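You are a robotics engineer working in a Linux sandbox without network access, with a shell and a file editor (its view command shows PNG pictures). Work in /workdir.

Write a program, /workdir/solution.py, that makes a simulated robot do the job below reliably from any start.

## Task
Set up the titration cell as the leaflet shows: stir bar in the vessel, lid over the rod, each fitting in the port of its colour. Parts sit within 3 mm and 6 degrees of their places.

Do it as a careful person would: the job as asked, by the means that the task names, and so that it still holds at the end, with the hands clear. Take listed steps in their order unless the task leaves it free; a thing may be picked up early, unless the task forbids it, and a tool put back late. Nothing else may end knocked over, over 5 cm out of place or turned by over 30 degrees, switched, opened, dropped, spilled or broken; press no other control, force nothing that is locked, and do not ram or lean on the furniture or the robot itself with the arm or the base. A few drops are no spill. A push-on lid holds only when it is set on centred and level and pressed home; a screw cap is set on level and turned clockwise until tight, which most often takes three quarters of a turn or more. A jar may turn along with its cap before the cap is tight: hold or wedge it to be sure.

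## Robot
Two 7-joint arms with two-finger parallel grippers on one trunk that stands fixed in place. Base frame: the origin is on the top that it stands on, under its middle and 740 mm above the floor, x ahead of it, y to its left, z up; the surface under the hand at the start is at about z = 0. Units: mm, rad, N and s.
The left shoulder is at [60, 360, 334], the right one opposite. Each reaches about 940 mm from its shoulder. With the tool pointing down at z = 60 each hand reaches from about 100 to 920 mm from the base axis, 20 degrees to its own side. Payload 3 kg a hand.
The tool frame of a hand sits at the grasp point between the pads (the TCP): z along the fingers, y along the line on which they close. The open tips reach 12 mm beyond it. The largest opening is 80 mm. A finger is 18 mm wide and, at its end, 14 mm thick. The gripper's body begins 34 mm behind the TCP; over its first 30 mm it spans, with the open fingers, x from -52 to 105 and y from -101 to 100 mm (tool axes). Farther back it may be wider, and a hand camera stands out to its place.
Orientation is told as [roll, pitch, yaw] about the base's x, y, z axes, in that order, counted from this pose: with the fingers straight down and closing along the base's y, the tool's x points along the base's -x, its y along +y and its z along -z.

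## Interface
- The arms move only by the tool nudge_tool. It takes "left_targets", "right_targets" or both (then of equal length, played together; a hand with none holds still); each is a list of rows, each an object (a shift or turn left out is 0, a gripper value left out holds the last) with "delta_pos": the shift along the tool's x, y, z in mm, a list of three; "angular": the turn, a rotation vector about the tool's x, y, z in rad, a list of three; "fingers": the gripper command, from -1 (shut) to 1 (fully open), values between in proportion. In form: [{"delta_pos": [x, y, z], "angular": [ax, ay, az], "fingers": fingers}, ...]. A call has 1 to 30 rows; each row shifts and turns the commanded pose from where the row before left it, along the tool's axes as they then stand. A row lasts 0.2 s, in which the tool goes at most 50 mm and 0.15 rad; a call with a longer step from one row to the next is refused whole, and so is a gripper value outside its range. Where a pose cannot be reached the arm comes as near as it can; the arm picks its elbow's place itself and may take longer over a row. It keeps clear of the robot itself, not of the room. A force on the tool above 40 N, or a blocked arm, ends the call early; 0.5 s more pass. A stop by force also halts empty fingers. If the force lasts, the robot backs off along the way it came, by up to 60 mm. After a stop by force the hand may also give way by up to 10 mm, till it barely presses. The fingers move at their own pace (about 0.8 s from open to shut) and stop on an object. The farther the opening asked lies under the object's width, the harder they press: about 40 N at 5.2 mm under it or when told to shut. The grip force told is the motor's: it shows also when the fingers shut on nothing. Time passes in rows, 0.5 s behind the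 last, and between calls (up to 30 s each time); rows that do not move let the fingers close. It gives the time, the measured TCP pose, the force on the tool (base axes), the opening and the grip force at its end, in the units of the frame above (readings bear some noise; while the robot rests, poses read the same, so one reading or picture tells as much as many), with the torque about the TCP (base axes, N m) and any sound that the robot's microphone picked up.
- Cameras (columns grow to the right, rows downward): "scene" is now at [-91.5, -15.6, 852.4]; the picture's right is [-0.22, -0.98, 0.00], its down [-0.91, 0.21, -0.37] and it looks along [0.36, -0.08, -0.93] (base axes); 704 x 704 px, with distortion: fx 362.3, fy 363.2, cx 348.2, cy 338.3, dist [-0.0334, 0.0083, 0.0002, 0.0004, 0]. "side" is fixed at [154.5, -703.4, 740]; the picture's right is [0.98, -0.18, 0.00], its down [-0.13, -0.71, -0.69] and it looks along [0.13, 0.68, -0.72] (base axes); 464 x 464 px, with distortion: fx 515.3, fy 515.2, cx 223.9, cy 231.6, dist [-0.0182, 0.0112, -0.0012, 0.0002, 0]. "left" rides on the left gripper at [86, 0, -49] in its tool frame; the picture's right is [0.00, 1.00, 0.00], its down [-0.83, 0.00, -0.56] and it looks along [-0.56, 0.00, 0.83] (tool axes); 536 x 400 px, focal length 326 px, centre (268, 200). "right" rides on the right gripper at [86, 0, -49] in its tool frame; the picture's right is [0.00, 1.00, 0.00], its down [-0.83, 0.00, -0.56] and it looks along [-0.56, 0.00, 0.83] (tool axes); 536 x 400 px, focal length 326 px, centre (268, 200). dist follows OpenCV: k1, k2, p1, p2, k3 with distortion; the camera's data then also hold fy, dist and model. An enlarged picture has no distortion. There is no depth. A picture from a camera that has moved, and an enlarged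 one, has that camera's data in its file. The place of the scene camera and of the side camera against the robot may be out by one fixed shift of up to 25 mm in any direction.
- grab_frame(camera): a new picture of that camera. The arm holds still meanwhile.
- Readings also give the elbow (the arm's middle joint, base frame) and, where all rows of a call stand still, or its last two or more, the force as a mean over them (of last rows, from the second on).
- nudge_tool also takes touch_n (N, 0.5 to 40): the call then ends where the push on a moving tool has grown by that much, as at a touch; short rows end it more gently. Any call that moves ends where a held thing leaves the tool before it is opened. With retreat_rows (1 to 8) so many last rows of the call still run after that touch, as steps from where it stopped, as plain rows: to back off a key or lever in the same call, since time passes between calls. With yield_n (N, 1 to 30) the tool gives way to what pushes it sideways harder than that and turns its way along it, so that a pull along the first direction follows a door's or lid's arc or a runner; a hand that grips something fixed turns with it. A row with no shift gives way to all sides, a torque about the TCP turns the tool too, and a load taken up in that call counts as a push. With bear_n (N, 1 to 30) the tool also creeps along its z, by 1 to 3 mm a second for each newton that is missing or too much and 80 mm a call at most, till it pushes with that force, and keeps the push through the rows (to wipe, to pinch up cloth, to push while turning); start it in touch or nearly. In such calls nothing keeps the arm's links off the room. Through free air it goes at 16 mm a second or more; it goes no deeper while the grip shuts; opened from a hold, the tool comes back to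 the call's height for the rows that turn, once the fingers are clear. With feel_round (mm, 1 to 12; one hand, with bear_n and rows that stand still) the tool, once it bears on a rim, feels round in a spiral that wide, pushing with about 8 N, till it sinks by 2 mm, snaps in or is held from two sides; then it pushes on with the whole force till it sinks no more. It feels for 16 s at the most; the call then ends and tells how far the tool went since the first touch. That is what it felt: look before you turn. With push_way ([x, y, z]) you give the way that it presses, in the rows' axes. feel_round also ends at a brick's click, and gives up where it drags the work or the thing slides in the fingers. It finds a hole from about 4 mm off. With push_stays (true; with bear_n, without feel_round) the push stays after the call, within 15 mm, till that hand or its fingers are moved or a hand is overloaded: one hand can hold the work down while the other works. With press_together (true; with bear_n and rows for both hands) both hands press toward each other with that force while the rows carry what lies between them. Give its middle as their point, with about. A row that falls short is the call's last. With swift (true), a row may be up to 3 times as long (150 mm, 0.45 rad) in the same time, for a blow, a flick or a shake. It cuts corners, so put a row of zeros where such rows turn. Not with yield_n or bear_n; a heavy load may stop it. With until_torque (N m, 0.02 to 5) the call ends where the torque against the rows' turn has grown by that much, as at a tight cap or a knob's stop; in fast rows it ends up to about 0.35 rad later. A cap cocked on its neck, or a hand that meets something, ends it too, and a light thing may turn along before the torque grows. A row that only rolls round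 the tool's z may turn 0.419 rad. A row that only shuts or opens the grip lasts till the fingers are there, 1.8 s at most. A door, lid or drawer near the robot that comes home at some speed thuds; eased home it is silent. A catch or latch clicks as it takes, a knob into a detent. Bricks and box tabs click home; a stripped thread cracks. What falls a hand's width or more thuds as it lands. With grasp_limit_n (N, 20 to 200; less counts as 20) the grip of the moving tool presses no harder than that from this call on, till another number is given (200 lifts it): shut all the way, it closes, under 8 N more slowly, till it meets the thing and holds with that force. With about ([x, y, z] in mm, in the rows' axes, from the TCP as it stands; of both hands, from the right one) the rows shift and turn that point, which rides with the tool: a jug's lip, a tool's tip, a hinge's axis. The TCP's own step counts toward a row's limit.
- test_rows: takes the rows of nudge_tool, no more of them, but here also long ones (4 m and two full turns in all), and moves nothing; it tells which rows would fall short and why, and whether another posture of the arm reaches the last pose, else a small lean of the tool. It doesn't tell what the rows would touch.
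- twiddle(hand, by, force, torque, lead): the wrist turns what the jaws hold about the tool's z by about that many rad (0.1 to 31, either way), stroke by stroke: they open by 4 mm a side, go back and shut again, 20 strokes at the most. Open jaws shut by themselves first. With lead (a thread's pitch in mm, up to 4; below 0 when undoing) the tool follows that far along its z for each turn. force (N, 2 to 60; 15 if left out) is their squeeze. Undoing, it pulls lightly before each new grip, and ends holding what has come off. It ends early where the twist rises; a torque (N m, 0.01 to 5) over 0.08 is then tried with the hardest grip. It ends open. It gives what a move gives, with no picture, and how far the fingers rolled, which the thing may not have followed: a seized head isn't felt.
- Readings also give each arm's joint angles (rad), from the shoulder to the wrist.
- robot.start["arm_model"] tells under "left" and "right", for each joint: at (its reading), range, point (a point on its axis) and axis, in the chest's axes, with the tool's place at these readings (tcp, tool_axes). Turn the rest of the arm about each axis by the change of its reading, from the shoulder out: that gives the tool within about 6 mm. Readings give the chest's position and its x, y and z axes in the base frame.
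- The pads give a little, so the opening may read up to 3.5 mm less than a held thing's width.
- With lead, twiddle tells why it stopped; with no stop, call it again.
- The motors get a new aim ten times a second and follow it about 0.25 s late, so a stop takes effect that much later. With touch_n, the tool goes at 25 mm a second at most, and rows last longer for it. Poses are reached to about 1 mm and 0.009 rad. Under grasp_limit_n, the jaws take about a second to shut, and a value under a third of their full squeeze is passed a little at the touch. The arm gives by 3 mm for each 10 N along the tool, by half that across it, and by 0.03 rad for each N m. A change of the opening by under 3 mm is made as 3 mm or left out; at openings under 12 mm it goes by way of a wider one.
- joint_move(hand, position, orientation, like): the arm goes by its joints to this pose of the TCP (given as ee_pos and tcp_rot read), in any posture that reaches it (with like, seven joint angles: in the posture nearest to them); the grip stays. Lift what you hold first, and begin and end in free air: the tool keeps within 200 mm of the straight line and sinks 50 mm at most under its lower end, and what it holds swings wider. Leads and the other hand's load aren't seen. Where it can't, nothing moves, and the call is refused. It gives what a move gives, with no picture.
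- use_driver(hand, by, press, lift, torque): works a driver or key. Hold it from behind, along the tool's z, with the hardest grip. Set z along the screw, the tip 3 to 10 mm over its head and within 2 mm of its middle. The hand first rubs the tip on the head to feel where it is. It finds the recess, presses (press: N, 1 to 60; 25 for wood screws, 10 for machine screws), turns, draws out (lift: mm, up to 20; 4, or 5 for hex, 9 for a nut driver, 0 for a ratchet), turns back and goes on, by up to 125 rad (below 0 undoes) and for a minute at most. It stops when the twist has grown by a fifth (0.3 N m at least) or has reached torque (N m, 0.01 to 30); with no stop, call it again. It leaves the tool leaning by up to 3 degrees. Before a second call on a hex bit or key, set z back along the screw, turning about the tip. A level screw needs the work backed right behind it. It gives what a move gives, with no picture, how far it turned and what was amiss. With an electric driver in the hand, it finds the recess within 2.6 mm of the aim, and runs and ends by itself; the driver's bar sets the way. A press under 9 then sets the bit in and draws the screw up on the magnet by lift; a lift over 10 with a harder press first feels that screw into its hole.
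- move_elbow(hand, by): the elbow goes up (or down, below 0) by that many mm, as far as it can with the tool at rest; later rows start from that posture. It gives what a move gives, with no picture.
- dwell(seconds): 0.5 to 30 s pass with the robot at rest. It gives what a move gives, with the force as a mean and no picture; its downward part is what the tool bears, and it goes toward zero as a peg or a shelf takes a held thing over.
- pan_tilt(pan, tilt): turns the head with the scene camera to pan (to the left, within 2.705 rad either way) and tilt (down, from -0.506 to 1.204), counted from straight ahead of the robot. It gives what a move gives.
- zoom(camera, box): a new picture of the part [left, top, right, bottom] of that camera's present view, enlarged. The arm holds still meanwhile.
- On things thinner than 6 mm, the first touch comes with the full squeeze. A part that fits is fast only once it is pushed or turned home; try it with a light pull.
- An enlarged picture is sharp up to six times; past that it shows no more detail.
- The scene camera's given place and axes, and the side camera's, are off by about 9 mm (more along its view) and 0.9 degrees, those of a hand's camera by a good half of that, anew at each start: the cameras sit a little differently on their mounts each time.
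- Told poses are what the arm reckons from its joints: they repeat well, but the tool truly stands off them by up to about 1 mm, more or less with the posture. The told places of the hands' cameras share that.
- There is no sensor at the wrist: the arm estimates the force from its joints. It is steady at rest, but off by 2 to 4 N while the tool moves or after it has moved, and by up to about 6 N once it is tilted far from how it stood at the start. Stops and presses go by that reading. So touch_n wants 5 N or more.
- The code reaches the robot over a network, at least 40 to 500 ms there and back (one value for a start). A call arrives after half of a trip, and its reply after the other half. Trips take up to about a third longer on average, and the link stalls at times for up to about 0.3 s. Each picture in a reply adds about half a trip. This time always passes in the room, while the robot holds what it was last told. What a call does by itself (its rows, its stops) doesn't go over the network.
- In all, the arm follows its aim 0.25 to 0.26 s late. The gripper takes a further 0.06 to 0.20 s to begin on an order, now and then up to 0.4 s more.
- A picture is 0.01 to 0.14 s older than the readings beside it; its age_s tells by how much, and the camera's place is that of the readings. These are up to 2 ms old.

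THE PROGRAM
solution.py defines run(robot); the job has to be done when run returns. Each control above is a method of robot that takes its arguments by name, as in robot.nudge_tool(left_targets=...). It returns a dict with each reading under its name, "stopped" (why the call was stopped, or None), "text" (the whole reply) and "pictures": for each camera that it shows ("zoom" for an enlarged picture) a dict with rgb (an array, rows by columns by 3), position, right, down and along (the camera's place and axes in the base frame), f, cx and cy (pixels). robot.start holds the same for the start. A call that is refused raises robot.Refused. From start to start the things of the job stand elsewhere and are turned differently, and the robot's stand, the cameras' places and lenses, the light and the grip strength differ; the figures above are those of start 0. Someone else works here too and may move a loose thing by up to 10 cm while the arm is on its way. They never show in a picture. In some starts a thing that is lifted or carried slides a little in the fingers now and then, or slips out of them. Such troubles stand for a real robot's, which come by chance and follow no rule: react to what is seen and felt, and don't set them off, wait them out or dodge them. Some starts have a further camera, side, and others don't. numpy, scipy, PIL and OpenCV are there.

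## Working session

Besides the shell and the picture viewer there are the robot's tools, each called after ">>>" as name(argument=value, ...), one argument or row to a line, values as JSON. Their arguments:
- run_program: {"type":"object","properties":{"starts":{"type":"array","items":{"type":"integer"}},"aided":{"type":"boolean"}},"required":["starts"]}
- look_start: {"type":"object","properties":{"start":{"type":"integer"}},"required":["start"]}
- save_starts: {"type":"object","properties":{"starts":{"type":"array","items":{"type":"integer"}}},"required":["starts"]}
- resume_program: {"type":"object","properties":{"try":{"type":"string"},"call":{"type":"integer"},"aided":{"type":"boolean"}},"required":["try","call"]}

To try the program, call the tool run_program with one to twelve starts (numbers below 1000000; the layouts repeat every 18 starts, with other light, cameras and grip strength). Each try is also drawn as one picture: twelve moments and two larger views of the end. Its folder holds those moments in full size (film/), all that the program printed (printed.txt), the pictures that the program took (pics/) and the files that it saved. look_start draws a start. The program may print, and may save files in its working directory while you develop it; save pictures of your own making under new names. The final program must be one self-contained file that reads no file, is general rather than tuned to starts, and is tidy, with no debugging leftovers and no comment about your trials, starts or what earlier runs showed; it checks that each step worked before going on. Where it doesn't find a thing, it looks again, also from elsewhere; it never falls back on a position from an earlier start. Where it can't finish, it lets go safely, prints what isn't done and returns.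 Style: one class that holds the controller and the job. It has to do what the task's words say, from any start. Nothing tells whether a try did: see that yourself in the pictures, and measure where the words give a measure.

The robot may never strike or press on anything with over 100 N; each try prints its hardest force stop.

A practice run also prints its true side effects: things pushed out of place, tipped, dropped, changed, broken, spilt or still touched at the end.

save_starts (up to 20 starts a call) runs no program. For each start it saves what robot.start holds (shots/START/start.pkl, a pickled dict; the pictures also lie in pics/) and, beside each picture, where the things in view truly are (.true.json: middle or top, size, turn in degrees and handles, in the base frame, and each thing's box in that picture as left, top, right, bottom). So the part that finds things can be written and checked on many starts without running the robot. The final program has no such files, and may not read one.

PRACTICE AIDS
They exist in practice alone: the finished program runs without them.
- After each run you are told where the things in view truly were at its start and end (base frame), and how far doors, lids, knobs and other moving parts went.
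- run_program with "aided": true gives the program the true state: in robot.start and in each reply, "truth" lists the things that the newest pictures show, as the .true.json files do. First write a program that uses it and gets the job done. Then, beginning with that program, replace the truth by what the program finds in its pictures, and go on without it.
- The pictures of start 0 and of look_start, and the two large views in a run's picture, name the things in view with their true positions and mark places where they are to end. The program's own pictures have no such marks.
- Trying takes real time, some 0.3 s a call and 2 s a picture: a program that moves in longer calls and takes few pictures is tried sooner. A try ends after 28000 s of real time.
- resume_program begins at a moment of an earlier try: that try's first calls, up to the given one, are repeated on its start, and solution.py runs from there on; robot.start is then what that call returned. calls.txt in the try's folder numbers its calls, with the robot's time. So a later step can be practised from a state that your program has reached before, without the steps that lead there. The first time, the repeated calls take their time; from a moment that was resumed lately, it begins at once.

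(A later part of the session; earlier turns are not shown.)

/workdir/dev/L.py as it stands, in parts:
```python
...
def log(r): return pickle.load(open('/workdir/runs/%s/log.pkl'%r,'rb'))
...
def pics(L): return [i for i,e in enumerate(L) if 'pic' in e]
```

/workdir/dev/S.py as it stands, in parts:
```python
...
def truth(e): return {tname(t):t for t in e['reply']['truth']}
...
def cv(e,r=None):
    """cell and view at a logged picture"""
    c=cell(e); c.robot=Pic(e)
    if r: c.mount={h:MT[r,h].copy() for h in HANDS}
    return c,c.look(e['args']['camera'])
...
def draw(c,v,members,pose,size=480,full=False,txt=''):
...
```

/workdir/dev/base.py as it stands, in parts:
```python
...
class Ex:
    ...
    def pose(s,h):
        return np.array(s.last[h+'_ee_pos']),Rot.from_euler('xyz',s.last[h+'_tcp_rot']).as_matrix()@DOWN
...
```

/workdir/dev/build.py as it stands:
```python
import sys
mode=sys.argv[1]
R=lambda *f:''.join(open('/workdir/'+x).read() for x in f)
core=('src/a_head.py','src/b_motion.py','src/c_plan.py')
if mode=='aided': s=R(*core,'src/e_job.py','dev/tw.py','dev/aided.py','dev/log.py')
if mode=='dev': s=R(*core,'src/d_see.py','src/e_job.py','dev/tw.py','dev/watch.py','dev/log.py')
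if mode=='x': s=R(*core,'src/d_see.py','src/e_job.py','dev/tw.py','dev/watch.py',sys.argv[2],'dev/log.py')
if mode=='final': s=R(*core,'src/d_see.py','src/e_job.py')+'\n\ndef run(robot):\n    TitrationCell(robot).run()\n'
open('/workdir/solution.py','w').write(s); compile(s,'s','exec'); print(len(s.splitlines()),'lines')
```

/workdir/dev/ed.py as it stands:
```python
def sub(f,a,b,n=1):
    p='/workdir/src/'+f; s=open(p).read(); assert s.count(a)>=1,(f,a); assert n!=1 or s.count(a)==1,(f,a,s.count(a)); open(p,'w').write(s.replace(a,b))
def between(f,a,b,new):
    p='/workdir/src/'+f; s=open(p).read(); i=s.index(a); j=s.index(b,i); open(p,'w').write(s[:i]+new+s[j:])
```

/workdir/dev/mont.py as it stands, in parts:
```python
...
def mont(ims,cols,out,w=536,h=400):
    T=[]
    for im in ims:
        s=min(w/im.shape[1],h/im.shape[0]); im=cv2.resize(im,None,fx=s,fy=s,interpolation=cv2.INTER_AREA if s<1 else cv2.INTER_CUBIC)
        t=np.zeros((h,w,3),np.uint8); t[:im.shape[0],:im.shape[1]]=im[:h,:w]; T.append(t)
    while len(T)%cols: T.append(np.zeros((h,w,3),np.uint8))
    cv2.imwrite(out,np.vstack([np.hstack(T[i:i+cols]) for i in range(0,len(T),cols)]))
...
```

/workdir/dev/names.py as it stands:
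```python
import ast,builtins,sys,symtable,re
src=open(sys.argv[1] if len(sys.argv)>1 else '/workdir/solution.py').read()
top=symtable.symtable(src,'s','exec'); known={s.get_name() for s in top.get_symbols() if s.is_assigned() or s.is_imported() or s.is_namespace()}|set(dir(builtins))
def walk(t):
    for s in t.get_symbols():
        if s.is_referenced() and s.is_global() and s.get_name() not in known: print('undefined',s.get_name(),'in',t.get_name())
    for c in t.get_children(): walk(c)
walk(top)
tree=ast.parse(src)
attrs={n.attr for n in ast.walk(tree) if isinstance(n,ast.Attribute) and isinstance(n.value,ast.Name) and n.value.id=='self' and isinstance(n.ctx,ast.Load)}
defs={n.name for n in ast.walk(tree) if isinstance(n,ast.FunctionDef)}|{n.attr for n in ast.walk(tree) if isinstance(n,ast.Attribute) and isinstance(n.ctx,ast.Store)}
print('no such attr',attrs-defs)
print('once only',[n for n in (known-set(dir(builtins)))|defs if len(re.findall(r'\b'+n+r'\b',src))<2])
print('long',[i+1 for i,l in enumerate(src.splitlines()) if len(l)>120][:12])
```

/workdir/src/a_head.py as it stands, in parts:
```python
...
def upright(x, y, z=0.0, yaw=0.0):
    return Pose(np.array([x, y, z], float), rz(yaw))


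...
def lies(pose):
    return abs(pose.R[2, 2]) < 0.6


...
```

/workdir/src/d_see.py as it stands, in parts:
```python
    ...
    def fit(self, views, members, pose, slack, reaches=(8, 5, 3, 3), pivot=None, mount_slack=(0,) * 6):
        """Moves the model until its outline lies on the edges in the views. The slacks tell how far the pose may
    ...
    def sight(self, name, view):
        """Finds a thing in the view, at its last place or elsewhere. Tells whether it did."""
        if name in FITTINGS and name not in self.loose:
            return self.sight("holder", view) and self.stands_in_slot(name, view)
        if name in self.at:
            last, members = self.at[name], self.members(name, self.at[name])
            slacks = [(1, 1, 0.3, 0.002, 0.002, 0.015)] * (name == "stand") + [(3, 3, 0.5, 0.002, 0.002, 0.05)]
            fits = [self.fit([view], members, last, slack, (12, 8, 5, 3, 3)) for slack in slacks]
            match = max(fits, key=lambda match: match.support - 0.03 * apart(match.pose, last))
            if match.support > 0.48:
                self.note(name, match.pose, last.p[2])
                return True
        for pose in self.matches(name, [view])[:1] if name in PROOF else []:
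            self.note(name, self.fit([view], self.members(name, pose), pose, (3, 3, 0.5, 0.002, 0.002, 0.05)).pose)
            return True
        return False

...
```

>>> run_program(
  starts=[148,149,150,151,152,153,154,155,156,157],
  aided=true,
)

```text
start 148: the program ran to its end; ended at 562 s after 311 calls; force stops 0; side effects: none; picture: runs/029_start148/film.png
truly, at the start (base frame, mm): cell stand middle [408.0, 224.0, 70.0], turned 58.0 degrees; titration vessel middle [166.0, 515.0, 43.0], turned 152.0 degrees; long stir bar middle [158.0, 675.0, 5.0], turned -1.0 degrees; cell lid middle [324.0, 493.0, 19.0], turned -138.0 degrees; electrode sleeve middle [236.0, 327.0, 98.0], turned -91.0 degrees; glass electrode middle [233.0, 167.0, 79.0], turned -91.0 degrees; dosing tip middle [234.0, 247.0, 81.0], turned -91.0 degrees; temperature probe middle [233.0, 207.0, 83.0], turned -91.0 degrees; drying tube middle [232.0, 127.0, 117.0], turned -91.0 degrees; port stopper middle [235.0, 287.0, 107.0], turned -91.0 degrees; leaflet middle [619.0, 394.0, 133.0], turned -91.0 degrees; keeper disc middle [418.0, -125.0, 12.0], turned -90.0 degrees; fitting holder middle [234.0, 227.0, 49.0], turned -91.0 degrees
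truly, at the end (base frame, mm): cell stand middle [408.0, 224.0, 70.0], turned 58.0 degrees; titration vessel middle [419.0, 216.0, 67.0], turned 76.0 degrees; long stir bar middle [419.0, 217.0, 33.0], turned -121.0 degrees; cell lid middle [406.0, 225.0, 121.0], turned 59.0 degrees; electrode sleeve middle [398.0, 227.0, 128.0], turned -26.0 degrees; glass electrode middle [233.0, 167.0, 79.0], turned -91.0 degrees; dosing tip middle [234.0, 247.0, 81.0], turned -91.0 degrees; temperature probe middle [279.0, 197.0, 9.0], turned 47.0 degrees; drying tube middle [232.0, 127.0, 117.0], turned -91.0 degrees; port stopper middle [444.0, 220.0, 131.0], turned 132.0 degrees
slee:ake the sleeve temp:perature probe
The sleeve is not in place.
The temperature probe is not in place.
The dosing tip is not in place.
The drying tube is not in place.
The electrode is not in place.
t 562.2 calls 311 pics 88 cpu 106

start 149: the program ran to its end; ended at 822 s after 430 calls; force stops 0; side effects: none; picture: runs/029_start149/film.png
truly, at the start (base frame, mm): cell stand middle [409.0, -1.0, 70.0], turned 48.0 degrees; titration vessel middle [381.0, 205.0, 43.0], turned 90.0 degrees; long stir bar middle [306.0, 193.0, 5.0], turned 22.0 degrees; cell lid middle [182.0, 179.0, 19.0], turned -117.0 degrees; electrode sleeve middle [172.0, -52.0, 98.0], turned -98.0 degrees; glass electrode middle [151.0, -210.0, 79.0], turned -98.0 degrees; dosing tip middle [161.0, -131.0, 81.0], turned -98.0 degrees; temperature probe middle [156.0, -171.0, 83.0], turned -98.0 degrees; drying tube middle [145.0, -250.0, 117.0], turned -98.0 degrees; port stopper middle [167.0, -91.0, 107.0], turned -98.0 degrees; leaflet middle [622.0, -50.0, 133.0], turned -90.0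 degrees; keeper disc middle [418.0, -525.0, 12.0], turned -90.0 degrees; slotted carrier middle [273.0, -525.0, 18.0], turned -90.0 degrees; leaflet middle [622.0, -690.0, 133.0], turned -90.0 degrees
truly, at the end (base frame, mm): cell stand middle [409.0, -1.0, 70.0], turned 48.0 degrees; titration vessel middle [419.0, -8.0, 67.0], turned -105.0 degrees; long stir bar middle [419.0, -9.0, 33.0], turned -132.0 degrees; cell lid middle [408.0, 1.0, 121.0], turned 49.0 degrees; electrode sleeve middle [400.0, 7.0, 121.0], turned -57.0 degrees; glass electrode middle [151.0, -210.0, 79.0], turned -98.0 degrees; dosing tip middle [397.0, -22.0, 105.0], turned -150.0 degrees; temperature probe middle [429.0, 14.0, 107.0], turned -56.0 degrees; drying tube middle [424.0, -33.0, 140.0], turned 108.0 degrees; port stopper middle [444.0, -12.0, 131.0], turned 147.0 degrees
dosi:5 dryi:5
The electrode is not in place.
t 821.6 calls 430 pics 114 cpu 105

start 150: the program ran to its end; ended at 401 s after 245 calls; force stops 0; side effects: none; picture: runs/029_start150/film.png
truly, at the start (base frame, mm): cell stand middle [315.0, 125.0, 70.0], turned -126.0 degrees; titration vessel middle [459.0, 354.0, 43.0], turned 89.0 degrees; long stir bar middle [162.0, 135.0, 5.0], turned 172.0 degrees; cell lid middle [265.0, 440.0, 19.0], turned -164.0 degrees; electrode sleeve middle [256.0, -8.0, 98.0], turned -88.0 degrees; glass electrode middle [261.0, -167.0, 79.0], turned -88.0 degrees; dosing tip middle [258.0, -87.0, 81.0], turned -88.0 degrees; temperature probe middle [260.0, -127.0, 83.0], turned -88.0 degrees; drying tube middle [263.0, -207.0, 117.0], turned -88.0 degrees; port stopper middle [257.0, -48.0, 107.0], turned -88.0 degrees; leaflet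 middle [582.0, -35.0, 133.0], turned -95.0 degrees; keeper disc middle [418.0, -425.0, 12.0], turned -90.0 degrees
truly, at the end (base frame, mm): cell stand middle [315.0, 125.0, 70.0], turned -126.0 degrees; titration vessel middle [305.0, 133.0, 67.0], turned 21.0 degrees; long stir bar middle [304.0, 133.0, 33.0], turned 54.0 degrees; cell lid middle [317.0, 124.0, 121.0], turned -126.0 degrees; electrode sleeve middle [325.0, 118.0, 121.0], turned 129.0 degrees; glass electrode middle [261.0, -167.0, 79.0], turned -88.0 degrees; dosing tip middle [258.0, -87.0, 81.0], turned -88.0 degrees; temperature probe middle [322.0, 51.0, 31.0], turned -132.0 degrees; drying tube middle [263.0, -207.0, 117.0], turned -88.0 degrees; port stopper middle [279.0, 132.0, 131.0], turned -159.0 degrees
stop:2 temp:perature probe
The temperature probe is not in place.
The dosing tip is not in place.
The drying tube is not in place.
The electrode is not in place.
t 400.7 calls 245 pics 68 cpu 72

start 151: the program ran to its end; ended at 733 s after 390 calls; force stops 0; side effects: none; picture: runs/029_start151/film.png
truly, at the start (base frame, mm): cell stand middle [308.0, 71.0, 70.0], turned -6.0 degrees; titration vessel middle [29.0, 112.0, 43.0], turned -49.0 degrees; long stir bar middle [463.0, 237.0, 5.0], turned -81.0 degrees; cell lid middle [310.0, 272.0, 19.0], turned 44.0 degrees; electrode sleeve middle [302.0, -100.0, 98.0], turned -67.0 degrees; glass electrode middle [364.0, -248.0, 79.0], turned -67.0 degrees; dosing tip middle [333.0, -174.0, 81.0], turned -67.0 degrees; temperature probe middle [348.0, -211.0, 83.0], turned -67.0 degrees; drying tube middle [379.0, -284.0, 117.0], turned -67.0 degrees; port stopper middle [317.0, -137.0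, 107.0], turned -67.0 degrees; leaflet middle [565.0, -38.0, 133.0], turned -92.0 degrees; fitting holder middle [340.0, -192.0, 49.0], turned -67.0 degrees
truly, at the end (base frame, mm): cell stand middle [308.0, 71.0, 70.0], turned -6.0 degrees; titration vessel middle [307.0, 59.0, 67.0], turned 155.0 degrees; long stir bar middle [310.0, 56.0, 33.0], turned 178.0 degrees; cell lid middle [308.0, 73.0, 121.0], turned -5.0 degrees; electrode sleeve middle [309.0, 83.0, 121.0], turned 71.0 degrees; glass electrode middle [363.0, -248.0, 79.0], turned -67.0 degrees; dosing tip middle [284.0, 68.0, 105.0], turned 138.0 degrees; temperature probe middle [331.0, 64.0, 107.0], turned -126.0 degrees; drying tube middle [291.0, 40.0, 140.0], turned -175.0 degrees; port stopper middle [319.0, 37.0, 131.0], turned -65.0 degrees
dosi:4 dryi:5
The electrode is not in place.
t 732.4 calls 390 pics 109 cpu 107

start 152: the program ran to its end; ended at 563 s after 334 calls; force stops 0; side effects: none; picture: runs/029_start152/film.png
truly, at the start (base frame, mm): cell stand middle [380.0, 46.0, 70.0], turned -98.0 degrees; titration vessel middle [150.0, 65.0, 43.0], turned 38.0 degrees; long stir bar middle [194.0, 282.0, 5.0], turned 6.0 degrees; cell lid middle [343.0, 212.0, 19.0], turned 140.0 degrees; electrode sleeve middle [233.0, -62.0, 98.0], turned -120.0 degrees; glass electrode middle [154.0, -202.0, 79.0], turned -120.0 degrees; dosing tip middle [193.0, -132.0, 81.0], turned -120.0 degrees; temperature probe middle [174.0, -167.0, 83.0], turned -120.0 degrees; drying tube middle [134.0, -236.0, 117.0], turned -120.0 degrees; port stopper middle [213.0, -97.0, 107.0], turned -120.0 degrees; leaflet middle [593.0, 116.0, 133.0], turned -84.0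 degrees; keeper disc middle [418.0, -425.0, 12.0], turned -90.0 degrees; leaflet middle [622.0, -590.0, 133.0], turned -90.0 degrees
truly, at the end (base frame, mm): cell stand middle [380.0, 46.0, 70.0], turned -98.0 degrees; titration vessel middle [367.0, 48.0, 67.0], turned -24.0 degrees; long stir bar middle [367.0, 48.0, 33.0], turned -99.0 degrees; cell lid middle [382.0, 46.0, 121.0], turned -99.0 degrees; electrode sleeve middle [391.0, 45.0, 121.0], turned 156.0 degrees; glass electrode middle [154.0, -202.0, 79.0], turned -120.0 degrees; dosing tip middle [193.0, -132.0, 81.0], turned -120.0 degrees; temperature probe middle [371.0, 23.0, 107.0], turned 88.0 degrees; drying tube middle [134.0, -236.0, 117.0], turned -120.0 degrees; port stopper middle [344.0, 37.0, 131.0], turned -137.0 degrees
stop:2 temp:4
The dosing tip is not in place.
The drying tube is not in place.
The electrode is not in place.
t 562.6 calls 334 pics 91 cpu 93

start 153: the program ran to its end; ended at 922 s after 457 calls; force stops 0; side effects: none; picture: runs/029_start153/film.png
truly, at the start (base frame, mm): cell stand middle [394.0, 381.0, 70.0], turned 45.0 degrees; titration vessel middle [421.0, 671.0, 43.0], turned 171.0 degrees; electrode sleeve middle [211.0, 238.0, 98.0], turned -118.0 degrees; glass electrode middle [137.0, 96.0, 79.0], turned -118.0 degrees; dosing tip middle [174.0, 167.0, 81.0], turned -118.0 degrees; temperature probe middle [156.0, 131.0, 83.0], turned -118.0 degrees; drying tube middle [118.0, 60.0, 117.0], turned -118.0 degrees; port stopper middle [193.0, 202.0, 107.0], turned -118.0 degrees; leaflet middle [622.0, -290.0, 133.0], turned -90.0 degrees; leaflet middle [622.0, 350.0, 133.0], turned -90.0 degrees; keeper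 disc middle [418.0, -125.0, 12.0], turned -90.0 degrees
truly, at the end (base frame, mm): cell stand middle [394.0, 381.0, 70.0], turned 45.0 degrees; titration vessel middle [404.0, 373.0, 67.0], turned -130.0 degrees; long stir bar middle [404.0, 372.0, 33.0], turned 45.0 degrees; cell lid middle [393.0, 383.0, 121.0], turned 45.0 degrees; electrode sleeve middle [386.0, 390.0, 121.0], turned 164.0 degrees; glass electrode middle [137.0, 96.0, 79.0], turned -117.0 degrees; dosing tip middle [174.0, 167.0, 81.0], turned -117.0 degrees; temperature probe middle [415.0, 394.0, 107.0], turned 12.0 degrees; drying tube middle [118.0, 61.0, 117.0], turned -118.0 degrees; port stopper middle [428.0, 368.0, 131.0], turned -67.0 degrees
stop:6 temp:6
The dosing tip is not in place.
The drying tube is not in place.
The electrode is not in place.
t 921.5 calls 457 pics 117 cpu 148

start 154: the program ran to its end; ended at 747 s after 453 calls; force stops 0; side effects: none; picture: runs/029_start154/film.png
truly, at the start (base frame, mm): cell stand middle [224.0, 149.0, 70.0], turned 151.0 degrees; titration vessel middle [441.0, 148.0, 43.0], turned 111.0 degrees; long stir bar middle [371.0, 424.0, 5.0], turned 172.0 degrees; cell lid middle [205.0, 343.0, 19.0], turned -46.0 degrees; electrode sleeve middle [131.0, -46.0, 98.0], turned -57.0 degrees; glass electrode middle [218.0, -180.0, 79.0], turned -57.0 degrees; dosing tip middle [175.0, -113.0, 81.0], turned -57.0 degrees; temperature probe middle [196.0, -147.0, 83.0], turned -57.0 degrees; drying tube middle [240.0, -214.0, 117.0], turned -57.0 degrees; port stopper middle [153.0, -80.0, 107.0], turned -57.0 degrees; leaflet middle [620.0, 94.0, 133.0], turned -90.0 degrees
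truly, at the end (base frame, mm): cell stand middle [224.0, 149.0, 70.0], turned 151.0 degrees; titration vessel middle [230.0, 160.0, 67.0], turned -36.0 degrees; long stir bar middle [230.0, 160.0, 33.0], turned -28.0 degrees; cell lid middle [223.0, 147.0, 121.0], turned 151.0 degrees; electrode sleeve middle [136.0, -27.0, 110.0], turned -28.0 degrees; glass electrode middle [171.0, 40.0, 8.0], turned -104.0 degrees; dosing tip middle [247.0, 141.0, 105.0], turned -22.0 degrees; temperature probe middle [206.0, 164.0, 107.0], turned 45.0 degrees; drying tube middle [253.0, 171.0, 140.0], turned -73.0 degrees; port stopper middle [227.0, 184.0, 131.0], turned 71.0 degrees
slee:ere to be seen elec: the electrode
The sleeve is not in place.
The electrode is not in place.
t 747.1 calls 453 pics 121 cpu 170

start 155: the program ran to its end; ended at 547 s after 302 calls; force stops 0; side effects: none; picture: runs/029_start155/film.png
truly, at the start (base frame, mm): cell stand middle [247.0, 62.0, 70.0], turned -78.0 degrees; titration vessel middle [404.0, 79.0, 43.0], turned -171.0 degrees; long stir bar middle [430.0, 201.0, 5.0], turned -114.0 degrees; cell lid middle [388.0, 365.0, 19.0], turned 168.0 degrees; electrode sleeve middle [291.0, -74.0, 98.0], turned -60.0 degrees; glass electrode middle [372.0, -212.0, 79.0], turned -60.0 degrees; dosing tip middle [331.0, -143.0, 81.0], turned -60.0 degrees; temperature probe middle [352.0, -177.0, 83.0], turned -60.0 degrees; drying tube middle [392.0, -246.0, 117.0], turned -60.0 degrees; port stopper middle [311.0, -108.0, 107.0], turned -60.0 degrees; leaflet middle [606.0, 3.0, 133.0], turned -86.0 degrees; fitting holder middle [342.0, -160.0, 49.0], turned -60.0 degrees; keeper disc middle [418.0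, -425.0, 12.0], turned -90.0 degrees
truly, at the end (base frame, mm): cell stand middle [247.0, 62.0, 70.0], turned -78.0 degrees; titration vessel middle [235.0, 59.0, 67.0], turned -145.0 degrees; long stir bar middle [234.0, 58.0, 33.0], turned -78.0 degrees; cell lid middle [250.0, 62.0, 121.0], turned -78.0 degrees; electrode sleeve middle [260.0, 64.0, 121.0], turned 162.0 degrees; glass electrode middle [372.0, -212.0, 79.0], turned -60.0 degrees; dosing tip middle [331.0, -143.0, 81.0], turned -60.0 degrees; temperature probe middle [248.0, 37.0, 107.0], turned 113.0 degrees; drying tube middle [392.0, -246.0, 117.0], turned -59.0 degrees; port stopper middle [219.0, 40.0, 131.0], turned -159.0 degrees
stop:2 temp:5
The dosing tip is not in place.
The drying tube is not in place.
The electrode is not in place.
t 546.7 calls 302 pics 87 cpu 82

start 156: the program ran to its end; ended at 542 s after 327 calls; force stops 0; side effects: none; picture: runs/029_start156/film.png
truly, at the start (base frame, mm): cell stand middle [409.0, -4.0, 70.0], turned -137.0 degrees; titration vessel middle [257.0, 170.0, 43.0], turned -135.0 degrees; long stir bar middle [461.0, 277.0, 5.0], turned -33.0 degrees; cell lid middle [415.0, 381.0, 19.0], turned -114.0 degrees; electrode sleeve middle [141.0, 36.0, 98.0], turned -84.0 degrees; glass electrode middle [158.0, -124.0, 79.0], turned -84.0 degrees; dosing tip middle [149.0, -44.0, 81.0], turned -84.0 degrees; temperature probe middle [154.0, -84.0, 83.0], turned -84.0 degrees; drying tube middle [162.0, -163.0, 117.0], turned -84.0 degrees; port stopper middle [145.0, -4.0, 107.0], turned -84.0 degrees; leaflet middle [615.0, 149.0, 133.0], turned -90.0 degrees; leaflet middle [622.0, -490.0, 133.0], turned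 -90.0 degrees; keeper disc middle [418.0, -325.0, 12.0], turned -90.0 degrees
truly, at the end (base frame, mm): cell stand middle [409.0, -4.0, 70.0], turned -137.0 degrees; titration vessel middle [400.0, 5.0, 67.0], turned -166.0 degrees; long stir bar middle [400.0, 5.0, 33.0], turned -137.0 degrees; cell lid middle [410.0, -6.0, 121.0], turned -137.0 degrees; electrode sleeve middle [277.0, -5.0, 12.0], turned 174.0 degrees; glass electrode middle [158.0, -124.0, 79.0], turned -84.0 degrees; dosing tip middle [149.0, -44.0, 81.0], turned -84.0 degrees; temperature probe middle [447.0, 54.0, 7.0], turned 41.0 degrees; drying tube middle [162.0, -163.0, 117.0], turned -84.0 degrees; port stopper middle [375.0, 10.0, 131.0], turned -17.0 degrees
slee:t where it was temp:perature probe
The sleeve is not in place.
The temperature probe is not in place.
The dosing tip is not in place.
The drying tube is not in place.
The electrode is not in place.
t 542.4 calls 327 pics 105 cpu 108

start 157: the program ran to its end; ended at 583 s after 356 calls; force stops 0; side effects: none; picture: runs/029_start157/film.png
truly, at the start (base frame, mm): cell stand middle [416.0, -11.0, 70.0], turned 0.0 degrees; titration vessel middle [246.0, 65.0, 43.0], turned 122.0 degrees; long stir bar middle [344.0, 93.0, 5.0], turned -120.0 degrees; cell lid middle [388.0, 357.0, 19.0], turned -48.0 degrees; electrode sleeve middle [218.0, -100.0, 98.0], turned -97.0 degrees; glass electrode middle [200.0, -259.0, 79.0], turned -97.0 degrees; dosing tip middle [209.0, -179.0, 81.0], turned -97.0 degrees; temperature probe middle [204.0, -219.0, 83.0], turned -97.0 degrees; drying tube middle [195.0, -298.0, 117.0], turned -97.0 degrees; port stopper middle [214.0, -139.0,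 107.0], turned -97.0 degrees; leaflet middle [603.0, 83.0, 133.0], turned -89.0 degrees; keeper disc middle [418.0, -475.0, 12.0], turned -90.0 degrees; slotted carrier middle [273.0, -475.0, 18.0], turned -90.0 degrees; leaflet middle [622.0, -640.0, 133.0], turned -90.0 degrees; fitting holder middle [207.0, -199.0, 49.0], turned -97.0 degrees
truly, at the end (base frame, mm): cell stand middle [416.0, -11.0, 70.0], turned 0.0 degrees; titration vessel middle [416.0, -24.0, 67.0], turned -104.0 degrees; long stir bar middle [416.0, -24.0, 33.0], turned 0.0 degrees; cell lid middle [416.0, -9.0, 121.0], turned 0.0 degrees; electrode sleeve middle [416.0, 1.0, 121.0], turned -106.0 degrees; glass electrode middle [421.0, -46.0, 136.0], turned 172.0 degrees; dosing tip middle [392.0, -16.0, 105.0], turned 105.0 degrees; temperature probe middle [439.0, -16.0, 108.0], turned 78.0 degrees; drying tube middle [401.0, -44.0, 140.0], turned 3.0 degrees; port stopper middle [432.0, -45.0, 132.0], turned -40.0 degrees
dryi:2 elec:ere to be seen
The electrode is not in place.
t 583.1 calls 356 pics 95 cpu 97
```

```bash
cd /workdir && for d in runs/029_*; do echo == $d; grep -v '^bar\|^calib' $d/rig.txt | sed 's/temperature probe/probe/g; s/array//' | cut -c1-110 | awk '!/is not where it was/' | head -22; done
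```

```text
== runs/029_start148
sleeve: LET GO 146
search sleeve call 150
found sleeve [450. 377.  11.] pitch 0.0 (([ 0.4, -0. , -0.1]), 90) call 170
plan R -0.25  c15 w47
plan H 0.30  c5 w33
search sleeve call 194
plan H 0.30  c5 w33
search sleeve call 199
plan H 0.30 blind c11 w33
search sleeve call 204
plan H 0.45 blind c19 w33
search sleeve call 212
plan S 0.45  c14 w33
slid sleeve False [-3.7 -0.   1.8] [0. 0. 0.] call 226
sleeve: it slid in the fingers
sleeve: the right arm cannot set the sleeve down 226
sleeve: the right arm cannot set the sleeve down 226
misfit sleeve None call 239
misfit sleeve 1.71 call 243
misfit sleeve 1.75 call 246
sleeve: the sleeve does not sit in its place 246
sleeve: no arm can take the sleeve 246
== runs/029_start149
dosing tip: LET GO 218
search dosing tip call 222
found dosing tip [280. -74.   7.] pitch -0.1 (([-0. ,  0.4, -0.1]), 90) call 242
plan R 0.00 blind c18 w29
plan H 0.30  c5 w26
drying tube: LET GO 332
search drying tube call 336
found drying tube [ 245. -200.    8.] pitch 0.1 (([-1.1, -0.3, -0.2]), 90) call 356
plan R -0.75 blind c20 w30
slid drying tube True [ 0.1 -0.6  0.1] [ 0.  4. -0.] call 368
plan H 0.30  c8 w27
slid drying tube True [-4.  -0.   1.2] [0. 0. 0.] call 395
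== runs/029_start150
stopper: LET GO 181
probe: LET GO 220
search probe call 223
found probe [332.  44.   7.] pitch -0.0 (([ 10.1,  -6.6, -24. ]), 90) call 243
probe: no arm can take the probe 243
== runs/029_start151
dosing tip: LET GO 220
search dosing tip call 223
found dosing tip [ 200. -101.    8.] pitch -0.2 (([-1.1,  0.3,  0.5]), 90) call 237
plan H 0.30  c8 w26
drying tube: LET GO 297
search drying tube call 300
found drying tube [369. -57.   8.] pitch 0.2 (([ 0.7, -0.5,  0.2]), 90) call 316
plan R -0.25  c20 w41
slid drying tube True [-4.9 -0.  -1.3] [0. 0. 0.] call 329
plan H 0.30  c4 w27
== runs/029_start152
vessel: the vessel slipped out of the fingers 70
plan S 1.57  c3 w29
lid: the lid slipped out of the fingers 157
stopper: LET GO 223
probe: LET GO 258
search probe call 261
found probe [217.  66.   7.] pitch -0.0 (([-1. ,  0.4,  0.3]), 90) call 275
plan H 0.30 blind c11 w26
search holder call 288
== runs/029_start153
slid lid False [-1.2  0.2  7.4] [-0.  4.  3.] call 130
slid sleeve False [ 1. -0.  4.] [0. 0. 0.] call 155
stopper: LET GO 178
search stopper call 182
found stopper [377. 281.   8.] pitch -0.1 (([-1.1,  0.4, -0.3]), 91) call 206
plan R -0.75 blind c24 w40
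plan H 0.30  c9 w26
search stopper call 238
found stopper [316. 538.   8.] pitch -0.1 (([-0.3, -1. ,  0.5]), 91) call 260
plan H 0.30  c8 w26
slid stopper True [-4.1 -0.   1.3] [0. 0. 0.] call 272
slid stopper False [-5.2 -0.   1.6] [0. 0. 0.] call 285
probe: LET GO 337
search probe call 341
found probe [322. 129.   7.] pitch 0.1 (([-0. ,  0. ,  0.5]), 90) call 361
plan R 0.00  c14 w26
plan H 0.30  c6 w26
slid probe False [-3.2 -0.  12.6] [0. 0. 0.] call 421
probe: it slid in the fingers
slid probe False [-3.5 -0.  13.7] [0. 0. 0.] call 423
slid probe False [ 0. -0.  0.] [0. 0. 0.] call 425
== runs/029_start154
plan S 1.57  c4 w29
plan S 1.57  c3 w29
plan S 1.57  c4 w29
plan S 1.57  c1 w26
sleeve: LET GO 206
search sleeve call 210
sleeve: the sleeve is nowhere to be seen 281
electrode: LET GO 390
search electrode call 393
found electrode [171.  39.   8.] pitch 0.3 (([-0.3, -1.5, -0.4]), 89) call 407
plan H 0.75 blind c35 w27
electrode: the left hand cannot come down 413
plan R 0.50 blind c35 w30
electrode: the fingers cannot come down beside the electrode 421
plan R 0.50 blind c35 w30
electrode: the fingers cannot come down beside the electrode 429
plan R 0.50 blind c36 w30
electrode: the right hand cannot come down 442
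plan H 0.75 blind c35 w27
electrode: the left hand cannot come down 451
electrode: no arm can take the electrode 451
== runs/029_start155
stopper: LET GO 158
probe: LET GO 193
search probe call 196
found probe [376. 171.   8.] pitch 0.1 (([-0.8, -1.2,  0.6]), 90) call 218
plan R 0.00  c23 w26
plan H 0.60 blind c15 w26
search holder call 253
== runs/029_start156
plan S 1.57  c3 w29
sleeve: LET GO 160
search sleeve call 163
found sleeve [277.  -6.  12.] pitch 90.0 (([-0.3, -0.6,  0. ]), 180) call 181
plan S 1.57  c1 w33
search sleeve call 187
plan S 1.57  c2 w33
search sleeve call 195
plan S 1.57  c2 w33
search sleeve call 203
plan S 1.57  c2 w33
search sleeve call 211
plan S 1.57  c2 w33
search sleeve call 222
plan S 1.57  c2 w33
search sleeve call 230
plan S 1.57  c2 w33
search sleeve call 238
plan S 1.57  c2 w33
search sleeve call 246
plan S 1.57  c2 w33
search sleeve call 254
== runs/029_start157
drying tube: LET GO 254
electrode: LET GO 295
search electrode call 299
electrode: the electrode is nowhere to be seen 354
```

```bash
cd /workdir/dev && export OMP_NUM_THREADS=1 && cat > ad6.py <<'EOF'
from S import *
ims=[]
L=log('029_start148')
for i in [i for i in pics(L) if 188<i<214][:10]:
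    c,v=cv(L[i]); n='sleeve'; m={n:upright(0,0)}; last=c.at[n]; t=truth(L[i]).get(n)
    s=c.fit([v],m,last,(3,3,.5,.002,.002,.05),(12,8,5,3,3))
    ims.append(draw(c,v,m,s.pose,260,False,'%d %s %.2f'%(i,L[i]['stack'][1][:6],s.support)))
    print(i,L[i]['stack'][1:3],last.p.round(1),s.pose.p.round(1),t and (t['centre'],t['tilt']))
mont(ims,5,'/workdir/v/a.png',260,260)
EOF
python3 ad6.py
```

```text
193 ['close_in', 'take'] [440.   40.   10.5] [441.3  40.5  10.5] ([441.0, 40.0, 11.0], 90)
195 ['look_at', 'search'] [440.   40.   10.5] [442.   41.2  10.5] ([441.0, 40.0, 11.0], 90)
198 ['close_in', 'take'] [442.   41.2  10.5] [441.2  40.2  10.5] ([441.0, 40.0, 11.0], 90)
200 ['look_at', 'search'] [442.   41.2  10.5] [441.6  41.2  10.5] ([441.0, 40.0, 11.0], 90)
203 ['close_in', 'take'] [441.6  41.2  10.5] [441.3  41.7  10.5] ([441.0, 40.0, 11.0], 90)
205 ['look_at', 'search'] [441.6  41.2  10.5] [440.7  41.9  10.5] ([441.0, 40.0, 11.0], 90)
211 ['close_in', 'take'] [440.7  41.9  10.5] [441.8  41.6  10.5] ([441.0, 40.0, 11.0], 90)
```

View /workdir/v/a.png

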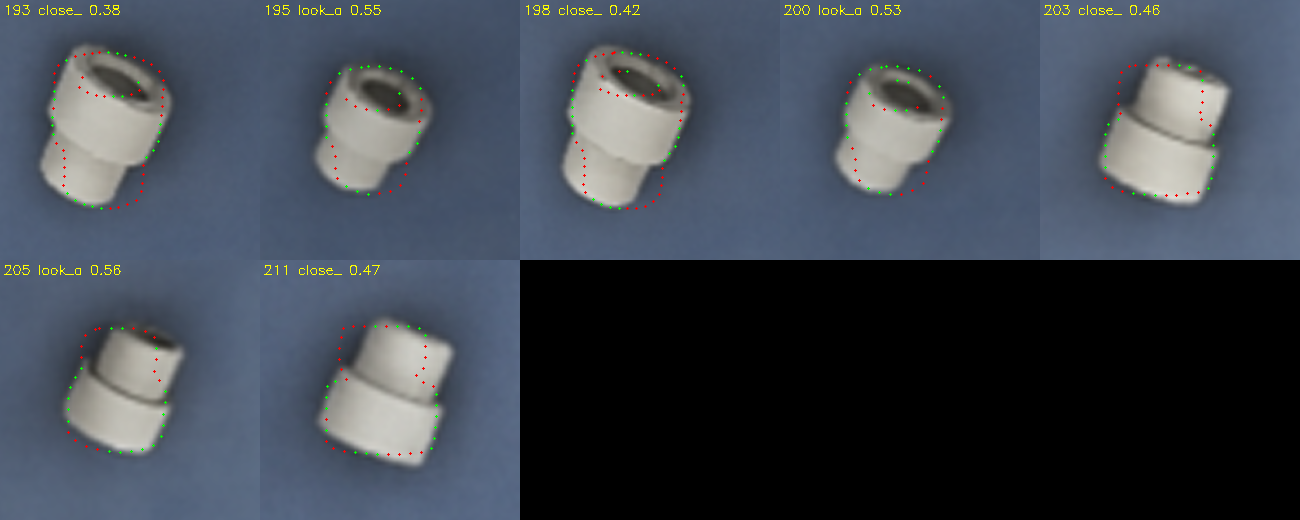

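```bash
cd /workdir/dev && cat > ae3.py <<'EOF'
from ed import *
sub('d_see.py','''            slacks = [(1, 1, 0.3, 0.002, 0.002, 0.015)] * (name == "stand") + [(3, 3, 0.5, 0.002, 0.002, 0.05)]
''','''            slacks = ([(1, 1, 0.3, 0.002, 0.002, 0.015)] * (name == "stand") + [(3, 3, 0.5, 0.002, 0.002, 0.05)]
                      + [(6, 6, 0.5, 0.002, 0.002, 0.4)] * int(lies(last)))
''')
EOF
python3 ae3.py; export OMP_NUM_THREADS=1; cat > ad7.py <<'EOF'
from S import *
L=log('029_start148')
for i in [i for i in pics(L) if 188<i<214][:10]:
    c,v=cv(L[i]); n='sleeve'; a=c.at[n]; r=c.sight(n,v); print(i,r,c.at[n].p.round(1),np.degrees(np.arctan2(*c.at[n].R[1::-1,2])).round(),np.degrees(np.arctan2(*a.R[1::-1,2])).round())
EOF
python3 ad7.py; cd ..; python3 dev/build.py final; python3 dev/names.py; cat dev/pall.sh; cat dev/z2.py
```

```text
193 True [440.   39.3  10.5] 127.0 150.0
195 True [441.   40.2  10.5] 127.0 150.0
198 True [440.   39.2  10.5] 126.0 149.0
200 True [440.7  40.1  10.5] 128.0 149.0
203 True [439.7  40.4  10.5] 126.0 147.0
205 True [439.8  39.9  10.5] 127.0 147.0
211 True [440.3  40.3  10.5] 125.0 147.0
1593 lines
no such attr set()
once only ['__init__']
long []
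cd /workdir; (python3 dev/p1.py 'range(0,9)' > /tmp/p1a.txt 2>&1 &  python3 dev/p1.py 'range(9,18)' > /tmp/p1b.txt 2>&1; wait); cat /tmp/p1a.txt /tmp/p1b.txt | awk '/start/{printf "\n%s:",$2; next} /FAIL|Error|no free|RELAY|tilt 0.[3-9]|take ([7-9]|[0-9][0-9])|put ([7-9]|[0-9][0-9])/{gsub(/ +/," "); gsub(/legs . ./,""); printf "%s;",$0}'
from L import *
# final errors against the stand, and the steps in which lid/vessel/stand moved after the lid was on
for d in sorted(glob.glob('/workdir/runs/'+sys.argv[1])):
    r=os.path.basename(d)
    if not os.path.exists(d+'/log.pkl'): continue
    L=log(r); K={}; o=[]; last=None; cur=None
    for i,e in enumerate(L):
        if 'state' in e:
            st=unplain(e['state']); done=st['done']; cur=[l.name for l in st['load'].values() if l] or cur
        for t in e.get('reply',{}).get('truth',None) or []: K[tname(t)]=t
        if 'lid' in K and K['lid']['foot_top_z'][0] in (102,103,101):
            p=tpose(K['lid']); 
            if last is None: last=p; first=p
            if apart(p,last)>1.45: o.append('%d %s %s %.1f'%(i,cur[0][:5],e['stack'][0][:3]+'<'+e['stack'][1],apart(p,last))); last=p
    if last is None: print(r,'no lid'); continue
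    S=tpose(K['stand']); E={n:chain(inverse(chain(S,PARTS[n].seat)),tpose(K[n])) for n in PARTS}
    print(r[:3],r[9:],'lid first %.1f end %.1f yaw %.0f | vessel %.1f bar %.1f | fittings max %.1f'%(apart(first,S),np.hypot(*E['lid'].p[:2]),np.degrees(yaw_of(E['lid'])),np.hypot(*E['vessel'].p[:2]),np.hypot(*E['stir bar'].p[:2]),max(np.hypot(*E[n].p[:2]) for n in FITTINGS if abs(E[n].p[2])<5 or n=='sleeve')),o)
```

```bash
cd /workdir && export OMP_NUM_THREADS=1 && bash dev/pall.sh | cut -c1-250; echo; ls runs/026_start1000 | head; cat runs/026_start1000/calls.txt | head -5
```

```text
0:ValueError: too many values to unpack (expected 4);
9:ValueError: too many values to unpack (expected 4);

calls.txt
film
film.png
pics
printed.txt
solution.py
1 2.8 s joint_move
2 4.2 s joint_move
3 6.4 s joint_move
4 6.5 s grab_frame
5 6.7 s grab_frame
```

```bash
cd /workdir && export OMP_NUM_THREADS=1 && grep -n "plan(" dev/p1.py | cut -c1-200; sed -i -E 's/(\w+),(\w+),(\w+),(\w+)=(\w+)\.plan\(/\1,\2,\3,_w,\4=\5.plan(/' dev/p1.py; bash dev/pall.sh | cut -c1-250
```

```text
27:            _,way,g,spot=c.plan(n); h=way.hand; o=HANDS[h=='left']; k0=go(o,PARKED); k1=go(h,way.above); c.load[h]=Load(n,inverse(g)); c.reading[h+'_opening']=PARTS[n].width

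0:
1:
2:
3:
4: vessel l z+3 tilt 0.50 take 4.4 put 0.0  2.2s;
5: drying tu l z+3 tilt 0.50 take 2.7 put 2.2  2.7s;
6:
7:
8: stir bar r z+3 tilt 0.50 take 2.7 put 2.6  RELAY [ 360. -120. 5.] 0.9s; drying tu l z+3 tilt 0.50 take 1.4 put 3.1  3.8s;
9:
10: stir bar l z+2 tilt 0.25 take 0.1 put 0.0  RELAY [360. 80. 5.] 1.6s; electrode l z+2 tilt 0.25 take 0.8 put 7.3  5.3s;
11:
12: stir bar l z+0 tilt 0.00 take 0.3 put 2.5  RELAY [280. 120. 5.] 1.0s;
13:
14: stir bar l z+0 tilt 0.00 take 0.2 put 0.1  RELAY [360. 160. 5.] 6.8s; electrode r z+3 tilt 0.50 take 0.5 put 6.5  8.8s;
15:
16: stir bar r z+2 tilt 0.25 take 7.3 put 0.1  RELAY [400. 280. 5.] 14.5s;
17: vessel r z+3 tilt 0.50 take 2.7 put 0.1  1.9s; stir bar r z+3 tilt 0.75 take 0.5 put 0.8  RELAY [ 240. -120. 5.] 1.1s;
```

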